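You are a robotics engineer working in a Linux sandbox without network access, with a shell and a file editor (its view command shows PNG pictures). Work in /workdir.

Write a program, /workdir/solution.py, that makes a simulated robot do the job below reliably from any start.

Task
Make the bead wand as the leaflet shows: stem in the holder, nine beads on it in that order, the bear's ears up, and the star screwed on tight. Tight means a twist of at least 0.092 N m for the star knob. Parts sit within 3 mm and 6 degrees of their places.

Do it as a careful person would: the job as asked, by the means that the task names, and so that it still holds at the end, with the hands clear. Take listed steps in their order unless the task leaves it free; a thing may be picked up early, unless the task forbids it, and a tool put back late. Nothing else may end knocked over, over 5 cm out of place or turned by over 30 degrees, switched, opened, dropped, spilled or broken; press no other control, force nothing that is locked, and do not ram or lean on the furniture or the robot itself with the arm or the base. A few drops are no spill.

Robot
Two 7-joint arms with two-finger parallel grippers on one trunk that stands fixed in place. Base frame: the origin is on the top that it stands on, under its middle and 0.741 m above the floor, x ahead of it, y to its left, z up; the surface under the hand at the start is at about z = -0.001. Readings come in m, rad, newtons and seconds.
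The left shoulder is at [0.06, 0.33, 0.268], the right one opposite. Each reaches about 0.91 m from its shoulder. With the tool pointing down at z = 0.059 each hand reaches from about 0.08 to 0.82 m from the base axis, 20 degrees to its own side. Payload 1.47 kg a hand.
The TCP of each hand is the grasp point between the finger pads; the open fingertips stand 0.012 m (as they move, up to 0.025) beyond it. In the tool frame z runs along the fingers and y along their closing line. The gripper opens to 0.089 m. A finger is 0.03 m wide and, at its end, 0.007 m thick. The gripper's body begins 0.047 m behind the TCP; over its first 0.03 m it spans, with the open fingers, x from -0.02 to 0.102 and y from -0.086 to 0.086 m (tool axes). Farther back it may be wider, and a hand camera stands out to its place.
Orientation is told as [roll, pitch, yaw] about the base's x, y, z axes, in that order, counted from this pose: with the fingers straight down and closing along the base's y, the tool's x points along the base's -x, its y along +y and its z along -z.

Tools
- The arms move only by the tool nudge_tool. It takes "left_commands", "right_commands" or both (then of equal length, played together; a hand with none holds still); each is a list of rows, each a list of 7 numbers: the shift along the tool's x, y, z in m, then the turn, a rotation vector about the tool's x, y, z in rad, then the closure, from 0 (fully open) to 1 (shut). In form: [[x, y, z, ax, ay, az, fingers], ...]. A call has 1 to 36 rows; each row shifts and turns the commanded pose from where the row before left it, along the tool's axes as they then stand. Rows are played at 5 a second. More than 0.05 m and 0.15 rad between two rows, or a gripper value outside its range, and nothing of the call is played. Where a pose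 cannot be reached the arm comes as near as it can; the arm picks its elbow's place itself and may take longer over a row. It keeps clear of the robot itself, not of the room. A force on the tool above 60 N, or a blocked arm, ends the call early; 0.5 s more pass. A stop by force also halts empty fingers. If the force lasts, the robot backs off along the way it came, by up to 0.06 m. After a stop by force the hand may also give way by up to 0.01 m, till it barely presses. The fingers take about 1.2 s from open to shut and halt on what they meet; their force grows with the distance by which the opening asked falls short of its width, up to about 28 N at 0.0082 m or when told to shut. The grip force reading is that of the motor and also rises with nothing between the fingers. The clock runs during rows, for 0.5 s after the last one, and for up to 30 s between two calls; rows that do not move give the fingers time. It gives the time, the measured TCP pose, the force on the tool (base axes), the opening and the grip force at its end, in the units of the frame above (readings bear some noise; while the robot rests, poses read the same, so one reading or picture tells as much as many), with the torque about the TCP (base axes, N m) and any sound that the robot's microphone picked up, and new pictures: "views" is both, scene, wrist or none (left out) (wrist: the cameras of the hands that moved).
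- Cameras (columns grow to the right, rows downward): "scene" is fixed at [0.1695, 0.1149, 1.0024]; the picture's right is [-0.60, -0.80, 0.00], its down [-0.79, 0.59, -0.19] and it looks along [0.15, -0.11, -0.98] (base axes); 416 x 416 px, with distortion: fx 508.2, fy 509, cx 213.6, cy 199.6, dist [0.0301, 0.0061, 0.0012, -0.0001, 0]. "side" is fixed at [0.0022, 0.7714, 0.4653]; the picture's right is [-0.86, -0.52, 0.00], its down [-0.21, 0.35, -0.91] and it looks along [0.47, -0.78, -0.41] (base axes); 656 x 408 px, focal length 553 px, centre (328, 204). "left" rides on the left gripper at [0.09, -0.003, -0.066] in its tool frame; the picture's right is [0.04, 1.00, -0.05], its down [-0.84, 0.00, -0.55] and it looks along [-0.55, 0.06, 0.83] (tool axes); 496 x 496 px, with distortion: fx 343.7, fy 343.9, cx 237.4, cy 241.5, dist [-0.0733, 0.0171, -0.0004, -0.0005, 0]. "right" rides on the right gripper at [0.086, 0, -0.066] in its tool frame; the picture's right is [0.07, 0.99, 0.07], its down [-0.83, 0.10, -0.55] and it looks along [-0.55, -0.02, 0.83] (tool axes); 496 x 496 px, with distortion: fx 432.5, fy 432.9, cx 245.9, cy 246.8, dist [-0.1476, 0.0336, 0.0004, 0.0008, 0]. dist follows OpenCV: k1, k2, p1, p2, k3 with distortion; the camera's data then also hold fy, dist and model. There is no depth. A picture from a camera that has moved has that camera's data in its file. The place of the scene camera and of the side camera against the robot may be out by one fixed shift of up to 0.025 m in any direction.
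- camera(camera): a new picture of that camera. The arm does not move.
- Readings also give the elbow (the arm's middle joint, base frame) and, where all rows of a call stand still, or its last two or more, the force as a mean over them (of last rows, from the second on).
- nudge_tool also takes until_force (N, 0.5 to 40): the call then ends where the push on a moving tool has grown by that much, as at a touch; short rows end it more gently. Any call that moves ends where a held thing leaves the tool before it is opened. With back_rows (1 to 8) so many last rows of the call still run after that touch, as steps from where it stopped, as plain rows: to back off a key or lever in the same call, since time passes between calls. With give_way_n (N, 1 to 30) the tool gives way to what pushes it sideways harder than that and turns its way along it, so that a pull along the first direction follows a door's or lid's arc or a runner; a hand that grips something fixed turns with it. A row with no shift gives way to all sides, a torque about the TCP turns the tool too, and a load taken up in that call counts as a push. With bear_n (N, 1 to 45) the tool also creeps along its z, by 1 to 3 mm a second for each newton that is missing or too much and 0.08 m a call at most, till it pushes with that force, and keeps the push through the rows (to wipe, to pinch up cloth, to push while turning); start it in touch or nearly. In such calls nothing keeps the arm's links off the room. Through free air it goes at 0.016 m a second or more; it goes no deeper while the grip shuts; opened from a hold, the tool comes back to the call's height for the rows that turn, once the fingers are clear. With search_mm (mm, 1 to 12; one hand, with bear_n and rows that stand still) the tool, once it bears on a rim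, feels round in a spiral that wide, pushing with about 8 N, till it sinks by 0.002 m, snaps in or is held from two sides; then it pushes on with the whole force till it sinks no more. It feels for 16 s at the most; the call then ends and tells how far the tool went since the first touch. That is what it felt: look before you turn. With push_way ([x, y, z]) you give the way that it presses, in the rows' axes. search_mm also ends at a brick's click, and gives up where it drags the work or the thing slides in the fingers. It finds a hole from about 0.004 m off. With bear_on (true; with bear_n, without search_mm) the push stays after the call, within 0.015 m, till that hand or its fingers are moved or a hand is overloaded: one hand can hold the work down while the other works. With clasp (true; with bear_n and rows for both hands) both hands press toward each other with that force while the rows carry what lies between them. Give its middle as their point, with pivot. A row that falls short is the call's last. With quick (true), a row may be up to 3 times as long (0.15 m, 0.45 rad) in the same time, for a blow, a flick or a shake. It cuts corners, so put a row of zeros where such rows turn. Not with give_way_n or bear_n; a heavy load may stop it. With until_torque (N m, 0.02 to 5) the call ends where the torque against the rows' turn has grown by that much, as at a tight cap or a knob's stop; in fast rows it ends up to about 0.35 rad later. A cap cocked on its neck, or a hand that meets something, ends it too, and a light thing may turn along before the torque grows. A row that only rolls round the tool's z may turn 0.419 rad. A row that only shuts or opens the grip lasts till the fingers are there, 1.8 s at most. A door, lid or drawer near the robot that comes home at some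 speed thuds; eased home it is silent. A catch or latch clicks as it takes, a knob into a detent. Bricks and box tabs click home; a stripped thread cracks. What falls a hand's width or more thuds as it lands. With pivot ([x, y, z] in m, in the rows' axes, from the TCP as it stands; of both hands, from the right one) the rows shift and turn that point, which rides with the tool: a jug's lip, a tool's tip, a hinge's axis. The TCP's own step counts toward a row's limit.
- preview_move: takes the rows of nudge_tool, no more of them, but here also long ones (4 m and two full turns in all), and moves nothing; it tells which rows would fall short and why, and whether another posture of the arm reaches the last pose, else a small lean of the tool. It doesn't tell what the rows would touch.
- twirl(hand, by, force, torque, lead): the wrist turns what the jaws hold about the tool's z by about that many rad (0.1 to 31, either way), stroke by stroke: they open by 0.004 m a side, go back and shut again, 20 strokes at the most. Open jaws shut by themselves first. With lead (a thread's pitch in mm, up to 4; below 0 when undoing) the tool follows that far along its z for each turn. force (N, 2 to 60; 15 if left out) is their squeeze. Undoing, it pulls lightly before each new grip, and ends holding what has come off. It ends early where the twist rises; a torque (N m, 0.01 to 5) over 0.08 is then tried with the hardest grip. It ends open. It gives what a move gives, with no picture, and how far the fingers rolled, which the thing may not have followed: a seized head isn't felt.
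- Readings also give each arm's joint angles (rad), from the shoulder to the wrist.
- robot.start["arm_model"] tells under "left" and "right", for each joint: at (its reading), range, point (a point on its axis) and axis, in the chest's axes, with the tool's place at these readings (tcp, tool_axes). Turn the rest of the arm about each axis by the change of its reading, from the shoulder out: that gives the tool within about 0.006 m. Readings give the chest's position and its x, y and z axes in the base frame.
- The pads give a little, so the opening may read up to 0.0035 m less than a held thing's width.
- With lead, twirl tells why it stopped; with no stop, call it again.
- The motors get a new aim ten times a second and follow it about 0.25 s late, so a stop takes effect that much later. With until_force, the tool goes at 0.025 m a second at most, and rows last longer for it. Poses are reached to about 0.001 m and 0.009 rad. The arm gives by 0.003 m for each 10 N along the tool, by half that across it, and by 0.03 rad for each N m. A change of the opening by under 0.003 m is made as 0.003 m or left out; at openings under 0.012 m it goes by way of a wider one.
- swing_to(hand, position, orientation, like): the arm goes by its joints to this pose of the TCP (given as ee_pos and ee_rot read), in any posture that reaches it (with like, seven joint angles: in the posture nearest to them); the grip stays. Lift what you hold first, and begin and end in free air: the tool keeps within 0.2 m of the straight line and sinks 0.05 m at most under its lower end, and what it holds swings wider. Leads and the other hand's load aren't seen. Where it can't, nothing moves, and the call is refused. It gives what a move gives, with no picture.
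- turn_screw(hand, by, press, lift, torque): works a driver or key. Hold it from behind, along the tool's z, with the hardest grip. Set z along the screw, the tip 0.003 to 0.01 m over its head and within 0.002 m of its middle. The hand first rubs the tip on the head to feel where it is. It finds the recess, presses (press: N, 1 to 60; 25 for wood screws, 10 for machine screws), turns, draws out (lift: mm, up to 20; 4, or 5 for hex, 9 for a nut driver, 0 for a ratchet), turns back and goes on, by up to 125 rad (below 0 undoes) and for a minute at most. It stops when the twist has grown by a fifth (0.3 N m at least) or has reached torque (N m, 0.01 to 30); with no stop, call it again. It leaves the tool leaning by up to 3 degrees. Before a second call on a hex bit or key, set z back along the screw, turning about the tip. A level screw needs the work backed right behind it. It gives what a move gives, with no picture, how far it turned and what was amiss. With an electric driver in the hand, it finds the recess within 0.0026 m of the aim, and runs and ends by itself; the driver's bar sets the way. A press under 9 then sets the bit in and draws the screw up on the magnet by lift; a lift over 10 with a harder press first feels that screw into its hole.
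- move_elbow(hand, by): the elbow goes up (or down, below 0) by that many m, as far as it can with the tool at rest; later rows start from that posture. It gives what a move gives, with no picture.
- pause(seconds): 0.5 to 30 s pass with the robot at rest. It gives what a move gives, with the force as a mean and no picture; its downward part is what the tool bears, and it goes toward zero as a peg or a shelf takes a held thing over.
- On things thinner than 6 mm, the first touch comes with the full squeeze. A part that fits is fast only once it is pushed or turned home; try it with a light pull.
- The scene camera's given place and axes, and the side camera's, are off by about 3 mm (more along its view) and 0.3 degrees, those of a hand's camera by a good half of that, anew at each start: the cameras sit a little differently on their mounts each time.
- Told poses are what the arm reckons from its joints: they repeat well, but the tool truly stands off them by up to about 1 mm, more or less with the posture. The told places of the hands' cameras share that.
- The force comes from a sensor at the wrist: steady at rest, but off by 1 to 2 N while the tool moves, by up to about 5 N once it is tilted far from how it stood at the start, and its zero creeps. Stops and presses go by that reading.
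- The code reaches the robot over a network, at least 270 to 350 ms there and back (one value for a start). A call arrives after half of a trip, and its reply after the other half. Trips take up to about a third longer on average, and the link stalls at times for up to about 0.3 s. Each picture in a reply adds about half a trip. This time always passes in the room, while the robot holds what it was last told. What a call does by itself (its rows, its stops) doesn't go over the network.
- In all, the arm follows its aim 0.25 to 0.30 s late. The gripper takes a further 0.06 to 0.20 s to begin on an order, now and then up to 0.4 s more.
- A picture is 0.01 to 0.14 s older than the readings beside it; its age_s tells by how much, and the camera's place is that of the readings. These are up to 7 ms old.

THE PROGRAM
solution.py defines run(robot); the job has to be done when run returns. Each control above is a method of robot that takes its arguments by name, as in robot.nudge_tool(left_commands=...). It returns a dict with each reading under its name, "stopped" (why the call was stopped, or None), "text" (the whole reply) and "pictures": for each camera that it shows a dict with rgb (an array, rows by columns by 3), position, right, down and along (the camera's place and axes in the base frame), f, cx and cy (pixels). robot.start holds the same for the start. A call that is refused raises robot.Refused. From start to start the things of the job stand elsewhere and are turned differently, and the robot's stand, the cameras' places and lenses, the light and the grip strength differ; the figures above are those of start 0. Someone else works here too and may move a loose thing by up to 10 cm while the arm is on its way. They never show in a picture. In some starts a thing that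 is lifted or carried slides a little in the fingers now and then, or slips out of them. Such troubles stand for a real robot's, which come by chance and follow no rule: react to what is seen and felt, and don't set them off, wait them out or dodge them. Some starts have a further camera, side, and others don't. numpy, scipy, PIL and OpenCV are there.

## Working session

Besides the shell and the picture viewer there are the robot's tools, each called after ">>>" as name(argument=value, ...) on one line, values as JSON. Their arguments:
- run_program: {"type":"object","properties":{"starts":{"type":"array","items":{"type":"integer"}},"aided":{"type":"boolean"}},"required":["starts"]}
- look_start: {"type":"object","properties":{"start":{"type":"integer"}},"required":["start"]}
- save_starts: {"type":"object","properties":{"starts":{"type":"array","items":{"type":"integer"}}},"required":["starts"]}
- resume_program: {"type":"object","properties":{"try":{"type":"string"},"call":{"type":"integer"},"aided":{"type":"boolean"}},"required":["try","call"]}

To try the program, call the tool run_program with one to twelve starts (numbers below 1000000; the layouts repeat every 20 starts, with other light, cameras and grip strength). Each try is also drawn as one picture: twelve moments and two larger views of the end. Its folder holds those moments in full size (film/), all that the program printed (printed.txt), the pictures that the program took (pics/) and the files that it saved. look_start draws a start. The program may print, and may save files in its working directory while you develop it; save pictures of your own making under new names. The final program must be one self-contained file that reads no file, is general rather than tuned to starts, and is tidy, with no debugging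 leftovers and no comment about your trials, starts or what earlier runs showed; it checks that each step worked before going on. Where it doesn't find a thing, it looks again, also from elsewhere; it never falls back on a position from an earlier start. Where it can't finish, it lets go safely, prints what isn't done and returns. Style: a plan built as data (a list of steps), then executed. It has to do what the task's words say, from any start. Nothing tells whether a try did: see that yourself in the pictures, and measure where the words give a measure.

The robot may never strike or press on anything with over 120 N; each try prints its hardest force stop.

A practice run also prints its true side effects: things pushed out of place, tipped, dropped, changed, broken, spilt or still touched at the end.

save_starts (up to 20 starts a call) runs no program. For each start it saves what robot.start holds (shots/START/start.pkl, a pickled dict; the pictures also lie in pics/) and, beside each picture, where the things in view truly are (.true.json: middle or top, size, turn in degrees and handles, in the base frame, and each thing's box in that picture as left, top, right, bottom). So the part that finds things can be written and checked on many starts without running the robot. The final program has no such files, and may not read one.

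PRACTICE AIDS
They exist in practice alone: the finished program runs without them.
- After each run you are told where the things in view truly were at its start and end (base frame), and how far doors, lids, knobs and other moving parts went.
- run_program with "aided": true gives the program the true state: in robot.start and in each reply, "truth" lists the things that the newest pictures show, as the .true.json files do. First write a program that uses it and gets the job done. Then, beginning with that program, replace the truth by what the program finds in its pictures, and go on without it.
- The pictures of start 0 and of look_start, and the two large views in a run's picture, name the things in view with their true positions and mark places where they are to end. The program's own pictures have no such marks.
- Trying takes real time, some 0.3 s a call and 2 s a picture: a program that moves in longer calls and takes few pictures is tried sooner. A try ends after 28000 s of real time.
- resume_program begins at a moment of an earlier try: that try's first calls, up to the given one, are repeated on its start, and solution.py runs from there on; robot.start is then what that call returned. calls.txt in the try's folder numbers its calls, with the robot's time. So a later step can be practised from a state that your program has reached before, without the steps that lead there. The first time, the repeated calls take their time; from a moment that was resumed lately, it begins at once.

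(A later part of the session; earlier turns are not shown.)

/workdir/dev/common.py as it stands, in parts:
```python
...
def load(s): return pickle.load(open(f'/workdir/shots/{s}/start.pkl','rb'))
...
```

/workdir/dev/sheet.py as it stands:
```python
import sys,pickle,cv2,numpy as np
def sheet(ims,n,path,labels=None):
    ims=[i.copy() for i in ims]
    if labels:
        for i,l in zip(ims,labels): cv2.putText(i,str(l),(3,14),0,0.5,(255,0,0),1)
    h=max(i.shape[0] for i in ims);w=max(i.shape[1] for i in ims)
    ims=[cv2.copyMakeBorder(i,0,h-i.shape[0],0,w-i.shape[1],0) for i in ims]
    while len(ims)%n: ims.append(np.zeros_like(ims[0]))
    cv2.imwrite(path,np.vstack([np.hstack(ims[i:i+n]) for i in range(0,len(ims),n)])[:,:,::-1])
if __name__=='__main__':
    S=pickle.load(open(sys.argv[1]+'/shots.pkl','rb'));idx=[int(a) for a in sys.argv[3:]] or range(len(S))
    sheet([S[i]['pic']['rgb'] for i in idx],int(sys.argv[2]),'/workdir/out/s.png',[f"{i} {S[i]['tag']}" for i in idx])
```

```bash
cd /workdir && cat src/30_motion.py src/40_picture.py
```

```text
# ------------------------------------------------------------------------------------------------
# Obstacles and motion
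# ------------------------------------------------------------------------------------------------

JOINT_WEIGHTS = np.array([1.0, 1.2, 0.9, 1.0, 0.5, 0.6, 0.3])


@dataclass
class Solid:
    """A convex body bounded by planes."""
    normals: np.ndarray
    points: np.ndarray

    def distance(self, points):
        normals = unit(self.normals)
        return (points @ normals.T - (normals * self.points).sum(1)).max(-1)


@dataclass
class Capsule:
    start: np.ndarray
    end: np.ndarray
    radius: float

    def distance(self, points):
        along, offset = np.subtract(self.end, self.start), points - np.asarray(self.start)
        share = np.clip(offset @ along / max(along @ along, 1e-12), 0, 1)
        return norm(offset - share[..., None] * along) - self.radius


@dataclass
class Post:
    """An upright cylinder, given by the middle of its top."""
    top: np.ndarray
    radius: float

    def distance(self, points):
        out, above = norm(level(points - self.top)) - self.radius, points[..., 2] - self.top[2]
        return np.hypot(np.maximum(out, 0), np.maximum(above, 0)) + np.minimum(np.maximum(out, above), 0)


def box(frame, low, high):
    return Solid(np.vstack([-frame.R.T, frame.R.T]), frame.out([low] * 3 + [high] * 3))


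def gaps(first, second):
    """The least distance between two sets of balls, for each posture."""
    a, b = first[..., :3], second[..., :3]
    square = (a * a).sum(-1)[..., None] + (b * b).sum(-1)[:, None] - 2 * a @ b.transpose(0, 2, 1)
    return (np.sqrt(np.maximum(square, 0)) - first[:, :, None, 3] - second[:, None, :, 3]).min((1, 2))


class Room:
    """What the arms have to keep clear of: the table, large things, and small things by name."""

    def __init__(self, shoulders):
        self.table = 0.0
        self.large = {}
        self.small = {}
        self.trunk = [Capsule((0, 0, 0.12), (-0.16, 0, 0.74), 0.025), Post(UP * 0.11, 0.055),
                      Capsule((-0.07, 0, 0.11), (0.065, 0, 0.11), 0.032),
                      Capsule((-0.16, 0, 0.78), (-0.08, 0, 0.92), 0.09)]
        self.columns = [Capsule(level(at), at, 0.05) for at in shoulders]
        self.columns += [Post(level(at) + UP * 0.025, 0.066) for at in shoulders]

    @staticmethod
    def gap(balls, things):
        result = np.full(len(balls), 1.0)
        for thing in things:
            result = np.minimum(result, (thing.distance(balls[..., :3]) - balls[..., 3]).min(1))
        return result

    def height(self, balls):
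        return (balls[..., 2] - balls[..., 3]).min(1) - self.table

    def things(self, but=()):
        return [*self.large.values(), *self.trunk, *self.columns,
                *(thing for name, thing in self.small.items() if name not in but)]

    def hand_slack(self, hand, fingers, working_on):
        """Room to spare round a hand. At work on some things, its fingers may come close to all others."""
        if working_on is None:
            balls = np.hstack([hand, fingers])
            return np.minimum(self.gap(balls, self.things()), self.height(balls)) - 0.014
        return np.min([self.gap(hand, self.things()) - 0.006, self.height(hand) - 0.006,
                       4 * (self.gap(fingers, self.things(working_on)) - 0.001)], 0)


@dataclass
class Way:
    """One way for a hand to do something: its poses in turn, of which the first lies in free air."""
    hand: str
    poses: list
    opening: float
    cost: float = 0.0
    note: object = None
    posture: np.ndarray = None


class Body:
    """The robot: its readings, and moves that keep clear of the room."""

    def __init__(self, robot):
        self.robot = robot
        self.reading = dict(robot.start)
        chest = Pose(np.array(self.reading["chest position"]), np.array(self.reading["chest axes"]).T)
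        self.arms = {hand: Arm(self.reading["arm_model"][hand], chest) for hand in HANDS}
        self.room = Room([arm.shoulder for arm in self.arms.values()])
        self.aim = {hand: self.pose(hand) for hand in HANDS}
        self.closure = {hand: 0.0 for hand in HANDS}
        self.load = {hand: np.zeros((0, 4)) for hand in HANDS}
        self.chance = np.random.default_rng(0)

    def pose(self, hand):
        axes = Rotation.from_euler("xyz", self.reading[hand + "_ee_rot"]).as_matrix() @ FINGERS_DOWN
        return Pose(np.array(self.reading[hand + "_ee_pos"]), axes)

    def posture(self, hand):
        return np.array(self.reading[hand + "_joint angles"])

    def opening(self, hand):
        return float(np.clip(self.reading[hand + "_opening"], 0, FULL_OPENING))

    def arm_slack(self, hand, postures, opening):
        """Room to spare round the arm's links, and between the hand and the robot's own parts."""
        other = HANDS[hand == "left"]
        *links, palm, fingers = self.arms[hand].shape(postures, hand_balls(opening), self.tips(hand, opening))
        idle = np.hstack(self.arms[other].shape(self.posture(other), hand_balls(self.opening(other)),
                                                self.tips(other, self.opening(other))))
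        moving, outer, gripper = np.hstack(links[1:]), np.hstack(links[3:]), np.hstack([palm, fingers[:, ::3]])
        room = self.room
        return np.min([room.gap(moving, room.large.values()) - 0.025,
                       room.gap(moving, room.trunk) - 0.02,
                       room.gap(outer, [*room.small.values(), *room.columns]) - 0.012,
                       room.height(moving) - 0.02,
                       gaps(np.hstack([moving, gripper]), idle) - 0.03,
                       gaps(np.hstack([*links[4:], gripper]), np.hstack(links[:2])) - 0.012,
                       gaps(gripper, np.hstack(links[2:5])) - 0.012], 0)

    def tips(self, hand, opening):
        return np.vstack([self.load[hand], finger_balls(opening)])

    def slack(self, hand, postures):
        """Room to spare for the whole arm on its way through free air."""
        opening = self.opening(hand)
        *_, palm, fingers = self.arms[hand].shape(postures, hand_balls(opening), self.tips(hand, opening))
        return np.minimum(self.arm_slack(hand, postures, opening), self.room.hand_slack(palm, fingers, None))

    def seeds(self, hand, places, axes):
        """A likely posture for each pose, from which to look for the true one."""
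        arm, count = self.arms[hand], len(places)
        wrist = places - 0.25 * axes[:, :, 2] - arm.shoulder
        toward = np.arctan2(wrist[:, 1], wrist[:, 0]) * arm.axes[0, 2]
        swivel = self.chance.normal(0, 0.6, count)
        q = np.column_stack([toward - swivel, np.zeros(count), swivel, np.full(count, 2.1),
                             self.chance.normal(0, 0.9, count), np.full(count, 1.0), np.zeros(count)])
        has = arm.tool_at(arm.frames(q))[1]
        roll = turn_vector(has.transpose(0, 2, 1) @ axes)[:, 2] * np.sign(arm.axes[6] @ arm.tool.R[:, 2])
        q[:, 6] = wrap(roll + self.chance.normal(0, 0.5, count))
        return q

    def weigh(self, ways, working_on=None, tries=12):
        """Those ways that an arm can go, each with its best posture, the best first."""
        good = []
        for hand in HANDS:
            own = [way for way in ways if way.hand == hand]
            for way in own:
                way.cost += self.hand_cost(way, working_on)
            own = sorted((way for way in own if np.isfinite(way.cost)), key=lambda way: way.cost)
            for first in range(0, len(own), 24):
                if len(good) >= 4 and own[first].cost > min(way.cost for way in good):
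                    break
                good += self.with_postures(hand, own[first:first + 24], tries)
        return sorted(good, key=lambda way: way.cost)

    def hand_cost(self, way, working_on):
        def placed(balls, poses):
            return np.array([np.column_stack([pose.out(balls[:, :3]), balls[:, 3]]) for pose in poses])

        palm = placed(hand_balls(way.opening), way.poses)
        spare = self.room.hand_slack(palm[:1], placed(self.tips(way.hand, way.opening), way.poses[:1]), None)[0]
        if spare < 0:
            return np.inf
        spare = self.room.hand_slack(palm, placed(finger_balls(way.opening), way.poses), working_on).min()
        return np.inf if spare < 0 else 3 * max(0.0, 1 - spare / 0.015)

    def with_postures(self, hand, ways, tries):
        arm, now = self.arms[hand], self.posture(hand)
        owner = np.repeat(np.arange(len(ways)), tries)
        places = np.array([[pose.p for pose in way.poses] for way in ways])
        axes = np.array([[pose.R for pose in way.poses] for way in ways])
        q = self.seeds(hand, places[owner, 0], axes[owner, 0])
        q[::tries] = now
        first, strain = None, np.zeros(len(q))
        for step in range(places.shape[1]):
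            before = q
            q, kept = arm.solve(places[owner, step], axes[owner, step], q)
            first = q if step == 0 else first
            if step:
                kept &= np.abs(q - before)[:, :6].max(1) < 1.0
            if not kept.any():
                return []
            spare = np.full(len(q), -1.0)
            spare[kept] = self.arm_slack(hand, q[kept], ways[0].opening)
            to_limit = np.minimum(q - arm.limits[:, 0], arm.limits[:, 1] - q).min(1)
            strain = np.maximum(strain, 2 * np.maximum(0, 1 - spare / 0.025) + 2 * np.maximum(0, 1 - to_limit / 0.35)
                                + np.maximum(0, 1 - np.abs(q[:, 5]) / 0.3) + 3 * np.maximum(0, 0.9 - q[:, 3])
                                + np.maximum(0, np.abs(q[:, 2]) - 1.0) + np.maximum(0, -0.9 - q[:, 1]))
            q, first, strain, owner = (values[spare >= 0] for values in (q, first, strain, owner))
            if not len(q):
                return []
        cost = strain + 0.25 * norm((first - now) * JOINT_WEIGHTS)
        result = []
        for index in np.unique(owner):
            best = np.argmin(np.where(owner == index, cost, np.inf))
            ways[index].cost += cost[best]
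            ways[index].posture = first[best]
            result.append(ways[index])
        return result

    def route(self, hand, goal):
        """Postures that lead to the goal with nothing in the way, or None."""
        arm, start = self.arms[hand], self.posture(hand)
        least = min(0.0, *self.slack(hand, [start, goal])) - 0.002

        def free(a, b):
            return self.slack(hand, np.linspace(a, b, int(norm((b - a) * JOINT_WEIGHTS) / 0.025) + 2)).min() >= least

        if free(start, goal):
            return [goal]
        for spread in (0.25, 0.5, 0.9):
            nodes = start + (goal - start) * np.clip(self.chance.uniform(-0.3, 1.3, (300, 1)), 0, 1)
            nodes = np.clip(nodes + self.chance.normal(0, spread, nodes.shape) * self.chance.uniform(0.3, 1, (300, 1)),
                            arm.limits[:, 0] + 0.15, arm.limits[:, 1] - 0.15)
            nodes = np.vstack([start, nodes[self.slack(hand, nodes) > 0.01][:90], goal])
            length = norm((nodes[:, None] - nodes) * JOINT_WEIGHTS) + 0.3
            came, gone = {0: None}, {0: 0.0}
            for _ in range(250):
                reached = list(gone)
                score = np.array([gone[i] for i in reached])[:, None] + length[reached] + 1.3 * length[:, -1]
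                score[:, reached] = np.inf
                row, to = np.unravel_index(np.argmin(score), score.shape)
                at = reached[row]
                if not free(nodes[at], nodes[to]):
                    length[at, to] += 3.0
                    continue
                came[to], gone[to] = at, gone[at] + length[at, to]
                if to == len(nodes) - 1:
                    path = []
                    while to:
                        path, to = [nodes[to], *path], came[to]
                    return path
        return None

    def swing(self, hand, goal, splits=3):
        """Goes straight to a posture, in shorter legs where the tool would stray too far for one."""
        arm, start = self.arms[hand], self.posture(hand)
        track = arm.tool_at(arm.frames(np.linspace(start, goal, 15)))[0]
        strays = (norm(track - np.linspace(track[0], track[-1], 15)).max() > 0.15
                  or track[:, 2].min() < min(track[0, 2], track[-1, 2]) - 0.035)
        if not (strays and splits):
            pose = arm.pose(goal)
            angles = Rotation.from_matrix(pose.R @ FINGERS_DOWN).as_euler("xyz")
            try:
                self.reading.update(self.robot.swing_to(hand=hand, position=pose.p.tolist(),
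                                                        orientation=angles.tolist(), like=goal.tolist()))
                self.aim[hand] = self.pose(hand) if self.reading["stopped"] else pose
                return self.went_through()
            except self.robot.Refused:
                if not splits:
                    return False
        return self.swing(hand, (start + goal) / 2, splits - 1) and self.swing(hand, goal, splits - 1)

    def went_through(self):
        if self.reading["stopped"]:
            raise Trouble(self.reading["stopped"])
        return True

    def begin(self, ways, what, working_on=None):
        """Picks the best of the ways, and brings its hand to that way's first pose."""
        for way in self.weigh(ways, working_on)[:6]:
            if not len(self.load[way.hand]) and abs(way.opening - self.opening(way.hand)) > 0.002:
                self.grip(way.hand, way.opening)
            path = self.route(way.hand, way.posture)
            if path and all(self.swing(way.hand, posture) for posture in path):
                return way
        raise Trouble(f"no free way to {what}")

    def play(self, hand, rows, **options):
        rows = [[*map(float, row), self.closure[hand]] for row in rows]
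        self.reading.update(self.robot.nudge_tool(**{hand + "_commands": rows}, **options))
        for row in rows:
            self.aim[hand] = self.aim[hand] @ Pose(np.array(row[:3]), turn(row[3:6]))
        if self.reading["stopped"] or "bear_n" in options:
            self.aim[hand] = self.pose(hand)
        return self.reading["stopped"]

    def glide(self, hand, goal, step=0.02, spin=0.1, **options):
        """Moves the tool along a straight line; tells why it stopped early, if it did."""
        start = self.aim[hand]
        change = start.inverse() @ goal
        angle = turn_vector(change.R)
        count = int(max(norm(change.p) / step, norm(angle) / spin)) + 1
        rows = [[*(turn(-angle * i / count) @ change.p / count), *(angle / count)] for i in range(count)]
        for first in range(0, count, 36):
            if self.play(hand, rows[first:first + 36], **options):
                break
        return self.reading["stopped"]

    def move(self, hand, goal, step=0.02):
        self.glide(hand, goal, step)
        self.went_through()
        if norm(self.pose(hand).p - goal.p) > 0.005:
            self.glide(hand, self.pose(hand))
            raise Trouble("the arm fell short of its aim")

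    def grip(self, hand, opening):
        self.closure[hand] = float(np.clip(1 - opening / FULL_OPENING, 0, 1))
        self.play(hand, [np.zeros(6)])


# ------------------------------------------------------------------------------------------------
# Pictures
# ------------------------------------------------------------------------------------------------

HUES = {"red": 2, "orange": 24, "brown": 22, "yellow": 47, "green": 147, "blue": 208, "purple": 261, "pink": 336}


class Picture:
    """A picture with its camera, its colours balanced so that the table is a grey of brightness 1."""

    def __init__(self, data, shift=0.0, grey=None):
        self.rgb = np.asarray(data["rgb"], np.float32)
        axes = turn(turn_vector(np.array([data["right"], data["down"], data["along"]], float).T))
        self.camera = Pose(np.array(data["position"], float) + axes @ np.broadcast_to(shift, 3), axes)
        self.focal = np.array([data["f"], data.get("fy", data["f"])], float)
        self.centre = np.array([data["cx"], data["cy"]], float)
        self.distortion = np.array(data.get("dist", np.zeros(5)), float)
        self.size = np.array(self.rgb.shape[1::-1])
        coarse = self.rgb[::6, ::6].reshape(-1, 3)
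        plain = coarse[(coarse.max(1) > 45) & (coarse.min(1) > 0.6 * coarse.max(1))]
        self.grey = np.median(plain if len(plain) else coarse, 0) + 1e-3
        balance = self.grey if grey is None else grey * self.grey.mean() / np.mean(grey)
        self.colour = (self.rgb / balance).astype(np.float32)
        smooth = cv2.GaussianBlur(self.colour, (0, 0), 0.8)
        self.hue, self.saturation, self.value = cv2.split(cv2.cvtColor(smooth, cv2.COLOR_RGB2HSV))
        self.light = self.colour @ np.float32([0.3, 0.59, 0.11])
        self.vivid = (self.saturation > 0.27) & (self.saturation * self.value > 0.2)
        self.hidden = np.zeros(self.light.shape, np.uint8)

    def depth(self, points):
        return self.camera.into(points)[..., 2]

    def pixel_size(self, point):
        return self.depth(point) / self.focal[0]

    def project(self, points):
        seen = self.camera.into(points)
        x, y = np.moveaxis(np.clip(seen[..., :2] / np.maximum(seen[..., 2:], 1e-3), -50, 50), -1, 0)
        k1, k2, p1, p2, k3 = self.distortion
        r2 = np.minimum(x * x + y * y, 1.6)
        gain = 1 + r2 * (k1 + r2 * (k2 + r2 * k3))
        return self.centre + self.focal * np.stack([x * gain + 2 * p1 * x * y + p2 * (r2 + 2 * x * x),
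                                                    y * gain + p1 * (r2 + 2 * y * y) + 2 * p2 * x * y], -1)

    def rays(self, pixels):
        pixels = np.asarray(pixels, float)
        flat = cv2.undistortPointsIter(((pixels - self.centre) / self.focal).reshape(-1, 1, 2), np.eye(3),
                                       self.distortion, None, None, (cv2.TERM_CRITERIA_COUNT, 12, 0))[:, 0]
        return unit(np.column_stack([flat, np.ones(len(flat))]) @ self.camera.R.T).reshape(*pixels.shape[:-1], 3)

    def on_plane(self, pixels, point, normal=UP):
        rays = self.rays(pixels)
        return self.camera.p + rays * ((point - self.camera.p) @ normal / (rays @ normal))[..., None]

    def inside(self, pixels, border=0):
        return np.all((pixels >= border) & (pixels <= self.size - 1 - border), -1)

    def tinted(self, hue, within):
        return self.vivid & (np.abs(wrap(self.hue - hue, 360)) < within)

    def tint(self, hue):
        """How strongly each pixel has this hue, whether lit or in shade."""
        pure = cv2.cvtColor(np.float32([[[hue % 360, 1, 1]]]), cv2.COLOR_HSV2RGB)[0, 0]
        chroma = self.colour - self.colour.mean(2, keepdims=True)
        along = chroma @ unit(pure - pure.mean())
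        across = np.sqrt(np.maximum((chroma ** 2).sum(2) - along ** 2, 0))
        return 2 * np.maximum(along - 0.6 * across, 0) / (self.colour.mean(2) + 0.6)

    def hide(self, points, grow=0):
        """Marks the hull of these points as a part of the picture that is not to be read."""
        hull = cv2.convexHull(np.round(self.project(points)).astype(np.int32))
        cv2.fillConvexPoly(self.hidden, hull, 1)
        cv2.polylines(self.hidden, [hull], True, 1, 1 + 2 * grow)

    def hide_balls(self, balls):
        for ball in balls[self.depth(balls[:, :3]) > balls[:, 3]]:
            self.hide(ring(ball[:3], unit(ball[:3] - self.camera.p), ball[3], 12))

    def clear(self, pixels, border=2):
        return self.inside(pixels, border) & (sample(self.hidden, pixels) == 0)


def sample(image, pixels):
    if image.ndim == 3:
        return np.stack([sample(image[..., i], pixels) for i in range(image.shape[2])], -1)
    values = ndimage.map_coordinates(image, pixels.reshape(-1, 2).T[::-1], float, order=1, mode="nearest")
    return values.reshape(pixels.shape[:-1])


def outline(picture, frame, parts):
    """Points on the outline of a thing made of convex parts, in its own axes, and the normals there."""
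    spots = [picture.project(frame.out(part)).astype(np.float32) for part in parts]
    hulls = [cv2.convexHull(pixels, returnPoints=False)[:, 0] for pixels in spots]
    points, normals = [], []
    for index, (part, pixels, hull) in enumerate(zip(parts, spots, hulls)):
        sides = pixels[np.roll(hull, -1)] - pixels[hull]
        run = np.r_[0, np.cumsum(norm(sides) + 1e-6)]
        marks = np.linspace(0, run[-1], int(np.clip(run[-1] / 2, 12, 200)), endpoint=False)
        side = np.searchsorted(run, marks, "right") - 1
        share = ((marks - run[side]) / np.diff(run)[side])[:, None]
        on = part[hull[side]] * (1 - share) + part[np.roll(hull, -1)[side]] * share
        seen = picture.project(frame.out(on))
        kept = picture.clear(seen)
        for other in set(range(len(parts))) - {index}:
            kept &= [cv2.pointPolygonTest(spots[other][hulls[other]], tuple(at), True) < -0.5 for at in seen]
        points.append(on[kept])
        normals.append(unit(sides[side][kept][:, ::-1] * (1, -1)))
    return np.vstack(points), np.vstack(normals)


def fit_outlines(views, place, guess, leeway, reaches=(6, 4, 2.5, 2), contrast=0.04):
    """Moves a thing until its outlines lie on the edges seen.

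    Each view is a picture, an image that falls off outward across the outline, and the parts that make
    that outline. place(values) is the thing's frame. Gives the values, and the share of the outlines found.
    """
    guess, leeway = np.array(guess, float), np.array(leeway, float)
    change, found = np.zeros(len(guess)), 0.0
    for reach in reaches:
        steps, edges = np.arange(-reach - 1, reach + 1.01, 0.5), []
        frame = place(guess + change * leeway)
        for picture, image, parts in views:
            points, normals = outline(picture, frame, parts)
            pixels = picture.project(frame.out(points))
            profile = sample(image, pixels[:, None] + steps[:, None] * normals[:, None])
            fall = np.maximum(profile[:, :-4] - profile[:, 4:], 0) / 2
            peak = np.argmax(fall * (1 - 0.3 * (steps[2:-2] / reach) ** 2), 1)
            crest = fall ** 3 * (np.abs(np.arange(fall.shape[1]) - peak[:, None]) <= 3) + 1e-12
            offset = crest @ steps[2:-2] / crest.sum(1)
            weight = np.minimum(fall[np.arange(len(peak)), peak] / contrast, 1) ** 2
            edges.append((picture, points, normals, (pixels * normals).sum(1) + offset, weight))
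        weights = np.concatenate([edge[-1] for edge in edges])
        if len(weights) < 10:
            return guess, 0.0

        def misses(change):
            frame = place(guess + change * leeway)
            return np.concatenate([(picture.project(frame.out(points)) * normals).sum(1) - goal
                                   for picture, points, normals, goal, _ in edges])

        change = optimize.least_squares(lambda change: np.r_[misses(change) * weights, np.tile(change / 4, 16)],
                                        change, loss="cauchy", f_scale=reach / 4, max_nfev=20).x
        found = np.mean((np.abs(misses(change)) < 1.2) & (weights > 0.3))
    return guess + change * leeway, found


def slab(corners, low, high):
    """A prism over corners (x, y) from one z to another."""
    return np.array([(x, y, z) for x, y in corners for z in (low, high)])


def finger_parts(opening):
    """Pad, blade and back of both fingers, in tool axes."""
    half, tip = opening / 2, fingertip(opening)
    arc = np.linspace(0, np.pi / 2, 4)
    parts = []
    for side in (-1, 1):
        for width, end, corner, inner, outer in ((0.014, tip - 0.0012, 0.003, 0, 0.002),
                                                 (FINGER_HALF_WIDTH, tip, FINGER_CORNER, 0.002, 0.007),
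                                                 (0.01, tip - 0.0067, 0.006, 0.007, 0.0125)):
            rounded = np.column_stack([width - corner + corner * np.cos(arc), end - corner + corner * np.sin(arc)])
            edge = np.vstack([rounded, (width, tip - 0.04)])
            parts.append(slab([*edge, *edge * (-1, 1)], side * (half + inner), side * (half + outer))[:, [0, 2, 1]])
    return parts


def camera_shift(pictures, mount):
    """How far a hand's camera truly sits from its given place, in its own axes, from the open fingers."""
    picture = Picture(pictures[0])
    picture.camera = mount
    bright = np.mean([np.sqrt(Picture(data).light) for data in pictures], 0)
    tip = fingertip(FULL_OPENING)
    picture.hide(slab(itertools.product((-0.03, 0.016), (-0.1, 0.1)), tip - 0.05, tip - 0.03))
    moved, found = fit_outlines([(picture, -bright, finger_parts(FULL_OPENING))], lambda p: Pose(p, np.eye(3)),
                                np.zeros(3), [0.004] * 3, (14, 10, 6, 3, 2, 2))
    return -moved @ mount.R, found
```

```bash
cd /workdir && cat src/50_parts.py dev/common.py dev/hooks.py dev/ex3.py
```

```text
# ------------------------------------------------------------------------------------------------
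# The kit. Its sizes are those of a kit whose stem is 0.2 m long; the true scale is measured.
# ------------------------------------------------------------------------------------------------

STEM_LENGTH = 0.2
HANDLE_LENGTH = 0.063
HANDLE_RADIUS = 0.00693
SHOULDER = 0.067
ROD_RADIUS = 0.0018
HOLDER_HEIGHT = 0.031
FLANGE_HEIGHT = 0.005
FLANGE_RADIUS = 0.0275
BOSS_RADIUS = 0.015
SOCKET_RADIUS = 0.0084
HUB_RADIUS = 0.0064
STAR_CENTRE = 0.024
STAR_RADIUS = 0.0166
STAR_THICKNESS = 0.010


def hexagon(radius):
    return heading(np.arange(6) * np.pi / 3) * radius


def lathe(*profile):
    """Points on a round body with the given (radius, height) pairs."""
    return np.vstack([ring(UP * height, UP, radius, 32) for radius, height in profile])


def ball(radius):
    heights = np.linspace(-0.8, 0.8, 11)
    return lathe(*zip(radius * np.sqrt(1 - heights ** 2), radius * heights))


def star_parts():
    """The hub and the five points, about the star's middle; its faces look along y."""
    parts = [lathe((HUB_RADIUS, -STAR_CENTRE), (HUB_RADIUS, -0.011))]
    for point in np.pi / 2 + np.arange(5) * 2 * np.pi / 5:
        corners = heading(point + np.array([0, -1, 0, 1]) * np.pi / 5)[:, :2] * [[0], [0.52], [1], [0.52]]
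        parts.append(slab(corners * STAR_RADIUS, -STAR_THICKNESS / 2, STAR_THICKNESS / 2)[:, [0, 2, 1]])
    return parts


@dataclass(frozen=True, eq=False)
class Shape:
    """Convex parts about the middle, the half width that is gripped, and the reach down, up and all round."""
    parts: list
    half_width: float
    foot: float
    top: float
    reach: float


ROUND = Shape([ball(0.009)], 0.009, 0.0072, 0.0072, 0.009)
BEAR = Shape([ball(0.012)], 0.012, 0.0096, 0.0096, 0.0125)
RING = Shape([lathe((0.0078, -0.0048), (0.0085, -0.004), (0.0085, 0.004), (0.0078, 0.0048))],
             0.0085, 0.0048, 0.0048, 0.0095)
CUBE = Shape([np.vstack([np.array(signs) * (0.0064 + 0.0008 * np.eye(3))
                         for signs in itertools.product((-1, 1), repeat=3)])], 0.0072, 0.0072, 0.0072, 0.0105)
STAR = Shape(star_parts(), STAR_THICKNESS / 2, STAR_CENTRE, STAR_RADIUS, 0.024)
HANDLE = [np.vstack([hexagon(0.0058), slab(hexagon(HANDLE_RADIUS)[:, :2], 0.001, HANDLE_LENGTH)])]
SHAPES = {"white": RING, "brown": BEAR, "red": CUBE, "yellow": CUBE, "blue": CUBE,
          "orange": ROUND, "green": ROUND, "purple": ROUND, "pink": ROUND, "star": STAR}


@dataclass(eq=False)
class Thing:
    """A bead, known by its colour, or the star."""
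    kind: str
    place: np.ndarray
    hue: float
    axes: np.ndarray = field(default_factory=lambda: np.eye(3))

    @property
    def shape(self):
        return SHAPES[self.kind]


def blobs(mask, least):
    """The connected patches of a mask with their holes filled, each as an array of pixels."""
    labels, _ = ndimage.label(ndimage.binary_fill_holes(ndimage.binary_opening(mask)))
    for index, (rows, columns) in enumerate(ndimage.find_objects(labels), 1):
        pixels = np.argwhere(labels[rows, columns] == index)[:, ::-1] + (columns.start, rows.start)
        if len(pixels) >= least:
            yield pixels


def hue_of(picture, pixels):
    """The prevailing hue of the vivid ones among these pixels."""
    columns, rows = np.clip(np.round(pixels).astype(int), 0, picture.size - 1).T
    weight = picture.vivid[rows, columns] * picture.saturation[rows, columns]
    return np.degrees(np.angle(weight @ np.exp(1j * np.radians(picture.hue[rows, columns])))) % 360


HUE_BANDS = {"pink": (312, 351), "red": (346, 374), "orange": (9, 35), "yellow": (35, 68),
             "green": (115, 175), "blue": (188, 230), "purple": (240, 290)}


def coloured_blobs(picture, least):
    for colour, (low, high) in HUE_BANDS.items():
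        for pixels in blobs(picture.tinted((low + high) / 2, (high - low) / 2), least):
            yield colour, pixels


# ------------------------------------------------------------------------------------------------
# The leaflet. Places on it count in widths, to the right and up from the middle of its lower edge.
# ------------------------------------------------------------------------------------------------

LEAFLET_SLOPE = np.radians(60)
LEAFLET_HEIGHT = 0.72
PANELS = np.array([(-0.381 + 0.1897 * (i % 4), 0.526 - 0.2035 * (i // 4)) for i in range(12)])
BEAD_PANELS = PANELS[1:10]
LEAFLET_MARKS = [("yellow", (0.013, 0.146)), ("yellow", (0.383, 0.628)), ("pink", (0.383, 0.17))]


def on_leaflet(stand, spots, table):
    """Where spots on the leaflet lie; stand is its x, y, the bearing that it is read along, and its width."""
    x, y, yaw, width = np.moveaxis(np.asarray(stand, float), -1, 0)
    spots, ahead = np.asarray(spots, float), heading(yaw)
    upward = ahead * np.cos(LEAFLET_SLOPE) + UP * np.sin(LEAFLET_SLOPE)
    origin = np.stack([x, y, np.full_like(x, table + 0.003)], -1)
    return origin + width[..., None] * (spots[..., :1] * np.cross(ahead, UP) + spots[..., 1:] * upward)


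def find_leaflet(picture, table):
    """How many of the leaflet's drawings the picture shows, and how the leaflet stands."""
    seen = [(colour, pixels.mean(0), np.sqrt(len(pixels))) for colour, pixels in coloured_blobs(picture, 90)
            if picture.inside(pixels, 1).all()]
    if len(seen) < 4:
        return 0, None
    colours, middles, sizes = (np.array(column) for column in zip(*seen))
    spots = np.vstack([BEAD_PANELS, [spot for _, spot in LEAFLET_MARKS]])
    allowed = np.array([colours != ""] * 9 + [colours == colour for colour, _ in LEAFLET_MARKS])

    def misses(stands):
        points = on_leaflet(stands[:, None], spots, table)
        widths = stands[:, 3, None, None] / np.maximum(picture.pixel_size(points), 1e-5)[..., None]
        apart = norm(picture.project(points)[:, :, None] - middles) / widths
        return np.where(allowed & (sizes / widths > 0.04) & (sizes / widths < 0.14), apart, 1.0)

    stands = []
    for yaw, width, spot in itertools.product(np.arange(-0.6, 0.61, 0.05), np.arange(0.37, 0.48, 0.025), BEAD_PANELS):
        offset = on_leaflet((0, 0, yaw, width), spot, table)
        stands += [(*(at - offset)[:2], yaw, width) for at in picture.on_plane(middles, offset)]
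    stands = np.array([stand for stand in stands if 0.25 < stand[0] < 0.75 and abs(stand[1]) < 0.45])
    if not len(stands):
        return 0, None
    stand = stands[np.argmax(np.maximum(0, 1 - (misses(stands).min(2) / 0.05) ** 2).sum(1))]
    for bound in (0.05, 0.025):
        apart = misses(stand[None])[0]
        used = apart.min(1) < bound
        if used.sum() < 4:
            return 0, None
        goals = middles[apart.argmin(1)[used]]
        stand = optimize.least_squares(lambda s: (picture.project(on_leaflet(s, spots[used], table)) - goals).ravel(),
                                       stand, loss="soft_l1").x
    return int((misses(stand[None])[0].min(1) < 0.025).sum()), stand


def read_panel(picture, stand, panel, table):
    """The kind of bead that a panel shows, or None where the picture doesn't tell."""
    def pixels(offsets):
        return picture.project(on_leaflet(stand, panel + np.array(list(offsets)), table))

    def grid(xs, ys):
        return pixels(itertools.product(xs, ys))

    if not picture.clear(grid((-0.07, 0, 0.07), (-0.05, 0, 0.05))).all():
        return None
    middle = grid(np.linspace(-0.033, 0.033, 9), np.linspace(-0.033, 0.003, 7))
    paper = np.median(sample(picture.colour, grid((-0.072, 0.072), np.linspace(-0.03, 0.03, 9))), 0)
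    inks = cv2.cvtColor(np.float32([sample(picture.colour, middle) / paper]), cv2.COLOR_RGB2HSV)[0]
    coloured = inks[:, 1] > 0.25
    if coloured.mean() < 0.1:
        return "white" if np.median(inks[:, 2]) > 1.04 else None
    if coloured.mean() < 0.35:
        return None
    hue = np.degrees(np.angle(np.exp(1j * np.radians(inks[coloured, 0])).sum()))
    corners = sample(picture.colour, grid((-0.037, 0.037), (-0.037, 0.037))) / paper
    sides = sample(picture.colour, grid((-0.049, 0.049), (-0.005, 0.005))) / paper
    square = np.ptp(corners, axis=1).mean() > np.ptp(sides, axis=1).mean()
    muzzle = np.mean(inks[:, 1] < 0.6 * np.percentile(inks[:, 1], 85)) > 0.15
    shape = BEAR if muzzle else CUBE if square else ROUND
    return min(HUES, key=lambda kind: abs(wrap(HUES[kind] - hue, 360)) + 15 * (SHAPES[kind] is not shape))


def leaflet_solid(stand, table):
    corners = on_leaflet(stand, [(-0.51, 0), (0.51, 0), (0, LEAFLET_HEIGHT)], table)
    ahead = heading(stand[2])
    right, face = np.cross(ahead, UP), UP * np.cos(LEAFLET_SLOPE) - ahead * np.sin(LEAFLET_SLOPE)
    return Solid(np.array([-right, right, UP, face]), corners[[0, 1, 2, 0]] + 0.003 * face)


# ------------------------------------------------------------------------------------------------
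# Finding the parts
# ------------------------------------------------------------------------------------------------

def pale_mask(picture, table):
    """Where the picture is plain and lighter than the table round it."""
    span = int(0.035 * picture.focal[0] / (picture.camera.p[2] - table)) * 2 + 1
    light = cv2.GaussianBlur(picture.light, (0, 0), 1.0)
    around = cv2.medianBlur(np.clip(light * 100, 0, 255).astype(np.uint8), int(np.clip(span, 15, 201))) / 100
    return (light > 1.12 * around + 0.02) & (picture.saturation < 0.25)


def spot_things(picture, table, scale):
    """The beads and the star that a picture shows whole on the table."""
    patches = [*coloured_blobs(picture, 40), *(("white", pixels) for pixels in blobs(pale_mask(picture, table), 40))]
    things = []
    for kind, pixels in sorted(patches, key=lambda patch: -len(patch[1])):
        ray = picture.rays(pixels.mean(0))
        if ray[2] > -0.5 or not picture.clear(pixels, 1).all():
            continue
        place = picture.on_plane(pixels.mean(0), UP * (table + 0.008))
        facing = picture.on_plane(cv2.convexHull(pixels)[:, 0], place, ray) - place
        facing = np.float32(facing @ ring(0, ray, 1, 4)[:2].T * 1000 / scale)
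        width, span = 2 * np.sqrt(cv2.contourArea(facing) / np.pi), 2 * cv2.minEnclosingCircle(facing)[1]
        solid = len(pixels) / max(cv2.contourArea(cv2.convexHull(pixels)), 1)
        hue = hue_of(picture, pixels)
        if kind in ("pink", "red"):
            strength = np.median(picture.saturation[pixels[:, 1], pixels[:, 0]])
            kind = "red" if (strength - 0.56) / 0.1 + wrap(hue - 350, 360) / 8 > 0 else "pink"
        if kind in ("red", "orange") and width > 20.5:
            kind = "brown"
        if kind == "yellow" and width > 23:
            kind = "star"
        least, most = {"star": (23, 42), "brown": (20, 29), "white": (11, 22)}.get(kind, (13, 22))
        if (least < width < most and span < 1.55 * width and solid > (0.6 if kind == "star" else 0.85)
                and all(norm(level(place - other.place)) > 0.01 for other in things)):
            height = scale * (HUB_RADIUS if kind == "star" else SHAPES[kind].foot)
            things.append(Thing(kind, picture.on_plane(pixels.mean(0), UP * (table + height)), hue))
    return things


def spot_stem(picture, table):
    """The lying stem, from its pink handle: where that begins, where it ends, and its hue."""
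    for pixels in blobs(picture.tinted(333, 22), 150):
        if not picture.clear(pixels, 1).all() or picture.rays(pixels.mean(0))[2] > -0.5:
            continue
        points = picture.on_plane(pixels, UP * (table + 0.017))
        middle = points.mean(0)
        _, spread, axes = np.linalg.svd(points - middle, full_matrices=False)
        length, width = spread[:2] * np.sqrt(12 / len(points))
        if 0.05 < length < 0.095 and 0.009 < width < 0.026:
            beyond = [middle + way * axes[0] * length * np.linspace(0.7, 1.3, 9)[:, None] for way in (1, -1)]
            wood = [sum(sample(picture.saturation, picture.project(line + side * axes[1])).sum()
                        for side in (-0.008, 0.008)) for line in beyond]
            along = axes[0] * (1 if wood[0] > wood[1] else -1)
            return middle - along * length / 2, middle + along * length / 2, hue_of(picture, pixels)
    return None


def holder_score(picture, places, scale):
    """How much the picture looks like the holder at each of these places on the table."""
    light, score = np.log(cv2.GaussianBlur(picture.light, (0, 0), 0.8) + 0.05), 0
    around = heading(np.linspace(0, 2 * np.pi, 24, endpoint=False))
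    for radius, height in ((FLANGE_RADIUS, FLANGE_HEIGHT), (BOSS_RADIUS, HOLDER_HEIGHT), (0.0072, HOLDER_HEIGHT)):
        steps = radius + np.array([-0.002, 0, 0.002])[:, None, None, None]
        pixels = picture.project(places[:, None] + scale * (UP * height + around * steps))
        shades = sample(light, pixels)
        step = shades[0] - shades[2] if radius == FLANGE_RADIUS else np.ptp(shades, axis=0)
        plain = picture.clear(pixels[1]) & (sample(picture.saturation, pixels[0]) < 0.25)
        score = score + np.mean(np.clip(step / 0.25, -1, 1) * plain, 1) * (2 if radius == FLANGE_RADIUS else 1)
    return score / 4


def spot_holder(picture, near, within):
    """The likeliest place and scale of the holder near a place on the table, and how sure that is."""
    best = (-1.0, near, 1.0)
    for span, step in ((within, 0.003), (0.004, 0.001)):
        offsets = np.arange(-span, span + 1e-6, step)
        places = best[1] + np.array(list(itertools.product(offsets, offsets, [0])))
        places = places[picture.clear(picture.project(places))]
        for scale in np.arange(0.96, 1.27, 0.06) if len(places) else ():
            scores = holder_score(picture, places, scale)
            if scores.max() > best[0]:
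                best = (scores.max(), places[scores.argmax()], scale)
    return best


def fit_holder(pictures, foot, scale):
    """The middle of the socket's mouth, the bearing of its corners, the scale, and the share of edges found."""
    def place(values):
        return Pose(values[:3], turn(UP * values[3]) * values[4])

    rims = [[ring(0, UP, BOSS_RADIUS - 0.0005)], [ring(UP * (FLANGE_HEIGHT - HOLDER_HEIGHT), UP, FLANGE_RADIUS)]]
    views = [(picture, picture.light, rim) for picture in pictures for rim in rims]
    values, _ = fit_outlines(views, place, [*(foot + UP * HOLDER_HEIGHT * scale), 0, scale], [0.01] * 3 + [1, 0.2],
                             (10, 8, 5, 3))
    angles = np.radians(np.arange(0, 360, 5))
    circle = values[:3] + heading(angles) * 0.94 * SOCKET_RADIUS * values[4]
    shade = sum(sample(picture.light, picture.project(circle)) for picture in pictures)
    values[3] = np.angle(-shade @ np.exp(6j * angles)) / 6
    views += [(picture, -picture.light, [hexagon(SOCKET_RADIUS)]) for picture in pictures]
    values, found = fit_outlines(views, place, values, [0.01] * 3 + [1, 0.2], (2.5, 2, 2))
    return values[:3], values[3], values[4], found


import pickle, numpy as np, cv2, json, glob
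np.set_printoptions(precision=4,suppress=True,linewidth=170)
def load(s): return pickle.load(open(f'/workdir/shots/{s}/start.pkl','rb'))
def truth(s):
    T={}
    for f in glob.glob(f'/workdir/shots/{s}/pics/*.true.json'):
        for t in json.load(open(f))['things']:
            T[(t['name'],tuple(t['centre']))]=t
    return [t for k,t in sorted(T.items())]
from sheet import sheet
def src():
    return ''.join(open(f).read() for f in sorted(glob.glob('/workdir/src/*.py')))
def runlog(name):
    d=glob.glob(f'/workdir/runs/{name}')[0];return pickle.load(open(d+'/log.pkl','rb'))
def pics(L): return [(e,c,p) for e in L['log'] for c,p in e['reply'].get('pictures',{}).items()]
def draw(picture,curves,centre=None,r=248,size=400,gamma=1):
    if centre is None: centre=picture.size/2
    k=size/(2*r);M=np.array([[k,0,size/2-k*centre[0]],[0,k,size/2-k*centre[1]]])
    im=cv2.warpAffine((255*(picture.rgb/255)**gamma).astype(np.uint8),M,(size,size),flags=cv2.INTER_CUBIC)
    for c in curves:
        for p in np.reshape(c,(-1,2)):
            q=M@[*p,1]
            if np.abs(q).max()<5000: cv2.circle(im,(int(round(q[0])),int(round(q[1]))),0 if len(c)>8 else 2,(0,255,255),-1)
    return im

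# ---- development hooks ----
import pickle, time
np.set_printoptions(precision=4,suppress=True,linewidth=170)
class Spy:
    def __init__(s,robot,verbose=True):
        s._r=robot;s.start=robot.start;s.Refused=robot.Refused;s.log=[];s.truth=list(robot.start.get('truth') or []);s.n=0;s.verbose=verbose;s.tag='';s.last={}
    def __getattr__(s,name):
        f=getattr(s._r,name)
        def g(**k):
            try: r=f(**k)
            except s.Refused as e:
                print('   !! refused',name,e);raise
            s.n+=1
            if r.get('truth'): s.truth=r['truth']
            s.last.update({a:b for a,b in r.items() if a not in('pictures','truth')})
            s.log.append(dict(n=s.n,name=name,args=k,reply=r,tag=s.tag,last=dict(s.last)))
            extra=[l for l in r['text'].split('\n') if not l.startswith(('left_','right_','chest','time','taken','left joints allow','right joints allow','stops so far','hardest'))]
            if s.verbose and (extra or r['stopped']): print(f'   [{s.n}] {name}',' | '.join(extra)[:400])
            if name=='swing_to' and not r['stopped'] and np.abs(np.array(r[k['hand']+'_joint angles'])-k['like']).max()>.15: print('   !! posture differs',k['like'],r[k['hand']+'_joint angles'])
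            return r
        return g
    def save(s): pickle.dump(dict(start=s.start,log=s.log),open('log.pkl','wb'))
def view(hand,mount,target,dist,yaw,lean,up=.15):
    R=attitude(yaw,lean);return pose_with(mount.out(unit([0,-up,1])*dist),target,R)
def run(robot):
    robot=Spy(robot)
    try:
        b=Body(robot)
        b.room.large['ahead']=Solid(np.array([-EX]),np.array([EX*.55]))
        b.room.large['leaf']=box(Pose(np.zeros(3),np.eye(3)),(.45,-.5,0),(.8,.5,.25))
        b.room.large['right']=Solid(np.array([EY]),np.array([-EY*.49]))
        mount={h:b.arms[h].tool.inverse()@Picture(robot.start['pictures'][h]).camera for h in HANDS}
        for h,t,d in [('right',(.3,-.32,0),.38),('left',(.33,.25,0),.38),('left',(.33,0,0),.38),('left',(.15,.1,0),.38),('left',(.3,.35,0),.38),('right',(.15,-.1,0),.38),('right',(.35,-.12,0),.38)]:
            t0=time.process_time()
            ways=[Way(h,[view(h,mount[h],t,d,y,l)],FULL_OPENING,cost=2*abs(l-.35)+.2*abs(y),note=(y,l)) for y in np.arange(-3,3.1,.5) for l in (0,.2,.4)]
            try:
                w=b.begin(ways,'look');print(h,t,w.note,w.cost,w.posture,time.process_time()-t0);robot.camera(camera=h)
            except Trouble as e: print(h,t,e)
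    finally: robot.save()
```

View /workdir/start0/pics/000_side.png

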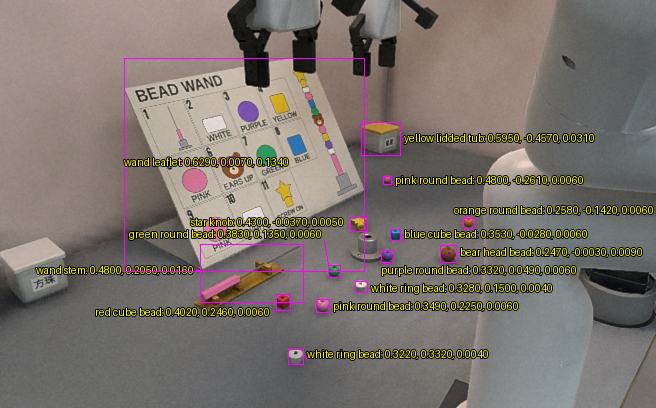

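View /workdir/start0/pics/000_scene.png

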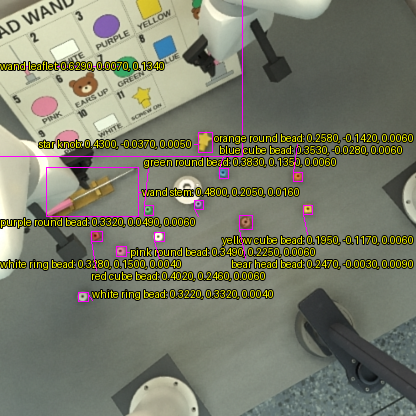

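```bash
cd /workdir && cat dev/sheet.py dev/tv.py && python -c "
import json
print(json.dumps(json.load(open('shots/0/pics/000_scene.true.json')))[:3500])"; ls runs/005_start5 runs/005_start5/*; nproc
```

```text
import sys,pickle,cv2,numpy as np
def sheet(ims,n,path,labels=None):
    ims=[i.copy() for i in ims]
    if labels:
        for i,l in zip(ims,labels): cv2.putText(i,str(l),(3,14),0,0.5,(255,0,0),1)
    h=max(i.shape[0] for i in ims);w=max(i.shape[1] for i in ims)
    ims=[cv2.copyMakeBorder(i,0,h-i.shape[0],0,w-i.shape[1],0) for i in ims]
    while len(ims)%n: ims.append(np.zeros_like(ims[0]))
    cv2.imwrite(path,np.vstack([np.hstack(ims[i:i+n]) for i in range(0,len(ims),n)])[:,:,::-1])
if __name__=='__main__':
    S=pickle.load(open(sys.argv[1]+'/shots.pkl','rb'));idx=[int(a) for a in sys.argv[3:]] or range(len(S))
    sheet([S[i]['pic']['rgb'] for i in idx],int(sys.argv[2]),'/workdir/out/s.png',[f"{i} {S[i]['tag']}" for i in idx])
from common import *
import time
exec(src())
for s in range(0,40):
    d=load(s);l=[u for u in truth(s) if 'leaf' in u['name']][0];a=np.radians(l['yaw']+90);T=np.r_[(l['centre']-heading(a)*l['size'][1]/2)[:2],a,l['size'][0]]
    R=[(*find_leaflet(Picture(p),-.005),c) for c,p in d['pictures'].items()]
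    n,st,c=max(R,key=lambda r:r[0])
    P=Picture(d['pictures'][c])
    print(s,[(r[0],int(1e3*norm(r[1][:2]-T[:2])) if r[0] else '') for r in R],c,(st-T).round(3),''.join((read_panel(P,st,p,-.005) or '--')[:2]+' ' for p in BEAD_PANELS))
{"time_s": 0.0, "things": [{"name": "wand stem", "centre": [0.48, 0.205, 0.016], "size": [0.012, 0.014, 0.208], "yaw": -5.0, "tilt": 90, "foot_top_z": [0.01, 0.023], "box": [46, 167, 138, 216]}, {"name": "white ring bead", "centre": [0.322, 0.332, 0.004], "size": [0.018, 0.018, 0.01], "yaw": 7.0, "tilt": 0, "foot_top_z": [-0.001, 0.009], "box": [78, 292, 88, 301]}, {"name": "purple round bead", "centre": [0.332, 0.049, 0.006], "size": [0.019, 0.019, 0.015], "yaw": -154.0, "tilt": 0, "foot_top_z": [-0.001, 0.014], "box": [194, 200, 203, 209]}, {"name": "yellow cube bead", "centre": [0.195, -0.117, 0.006], "size": [0.015, 0.015, 0.015], "yaw": 55.0, "tilt": 0, "foot_top_z": [-0.001, 0.014], "box": [303, 205, 312, 214]}, {"name": "pink round bead", "centre": [0.349, 0.225, 0.006], "size": [0.019, 0.019, 0.015], "yaw": 83.0, "tilt": 0, "foot_top_z": [-0.001, 0.014], "box": [116, 246, 126, 256]}, {"name": "bear head bead", "centre": [0.247, -0.003, 0.009], "size": [0.025, 0.025, 0.02], "yaw": -62.0, "tilt": 0, "foot_top_z": [-0.001, 0.019], "box": [239, 215, 252, 229]}, {"name": "green round bead", "centre": [0.383, 0.135, 0.006], "size": [0.019, 0.019, 0.015], "yaw": 154.0, "tilt": 0, "foot_top_z": [-0.001, 0.014], "box": [144, 205, 153, 215]}, {"name": "blue cube bead", "centre": [0.353, -0.028, 0.006], "size": [0.015, 0.015, 0.015], "yaw": -56.0, "tilt": 0, "foot_top_z": [-0.001, 0.014], "box": [219, 168, 228, 178]}, {"name": "pink round bead", "centre": [0.48, -0.261, 0.006], "size": [0.019, 0.019, 0.015], "yaw": 77.0, "tilt": 0, "foot_top_z":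 [-0.001, 0.014]}, {"name": "white ring bead", "centre": [0.328, 0.15, 0.004], "size": [0.018, 0.018, 0.01], "yaw": -42.0, "tilt": 0, "foot_top_z": [-0.001, 0.009], "box": [154, 232, 164, 241]}, {"name": "star knob", "centre": [0.43, -0.037, 0.005], "size": [0.033, 0.014, 0.042], "yaw": 38.0, "tilt": 93, "foot_top_z": [-0.003, 0.013], "box": [198, 132, 212, 152]}, {"name": "wand leaflet", "centre": [0.629, 0.007, 0.134], "size": [0.427, 0.196, 0.27], "yaw": -99.0, "tilt": 0, "foot_top_z": [-0.001, 0.269], "box": [-6, -20, 242, 156]}, {"name": "red cube bead", "centre": [0.402, 0.246, 0.006], "size": [0.015, 0.015, 0.015], "yaw": -98.0, "tilt": 0, "foot_top_z": [-0.001, 0.014], "box": [91, 231, 102, 241]}, {"name": "orange round bead", "centre": [0.258, -0.142, 0.006], "size": [0.019, 0.019, 0.015], "yaw": -139.0, "tilt": 0, "foot_top_z": [-0.001, 0.014], "box": [293, 172, 302, 181]}, {"name": "yellow lidded tub", "centre": [0.595, -0.457, 0.031], "size": [0.071, 0.071, 0.063], "yaw": -106.0, "tilt": 0, "foot_top_z": [-0.001, 0.062]}]}
runs/005_start5/calls.txt
runs/005_start5/film.png
runs/005_start5/log.pkl
runs/005_start5/printed.txt
runs/005_start5/solution.py

runs/005_start5:
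calls.txt
film
film.png
log.pkl
pics
printed.txt
solution.py

runs/005_start5/film:
00_0s.png
01_0s.png
02_7s.png
03_7s.png
04_14s.png
05_14s.png
06_20s.png
07_20s.png
08_28s.png
09_28s.png
10_28s.png
11_28s.png

runs/005_start5/pics:
000_left.json
000_left.png
000_right.json
000_right.png
000_scene.json
000_scene.png
000_side.json
000_side.png
003_right.json
003_right.png
005_left.json
005_left.png
007_left.json
007_left.png
010_left.json
010_left.png
012_left.json
012_left.png
015_right.json
015_right.png
018_right.json
018_right.png
2
```

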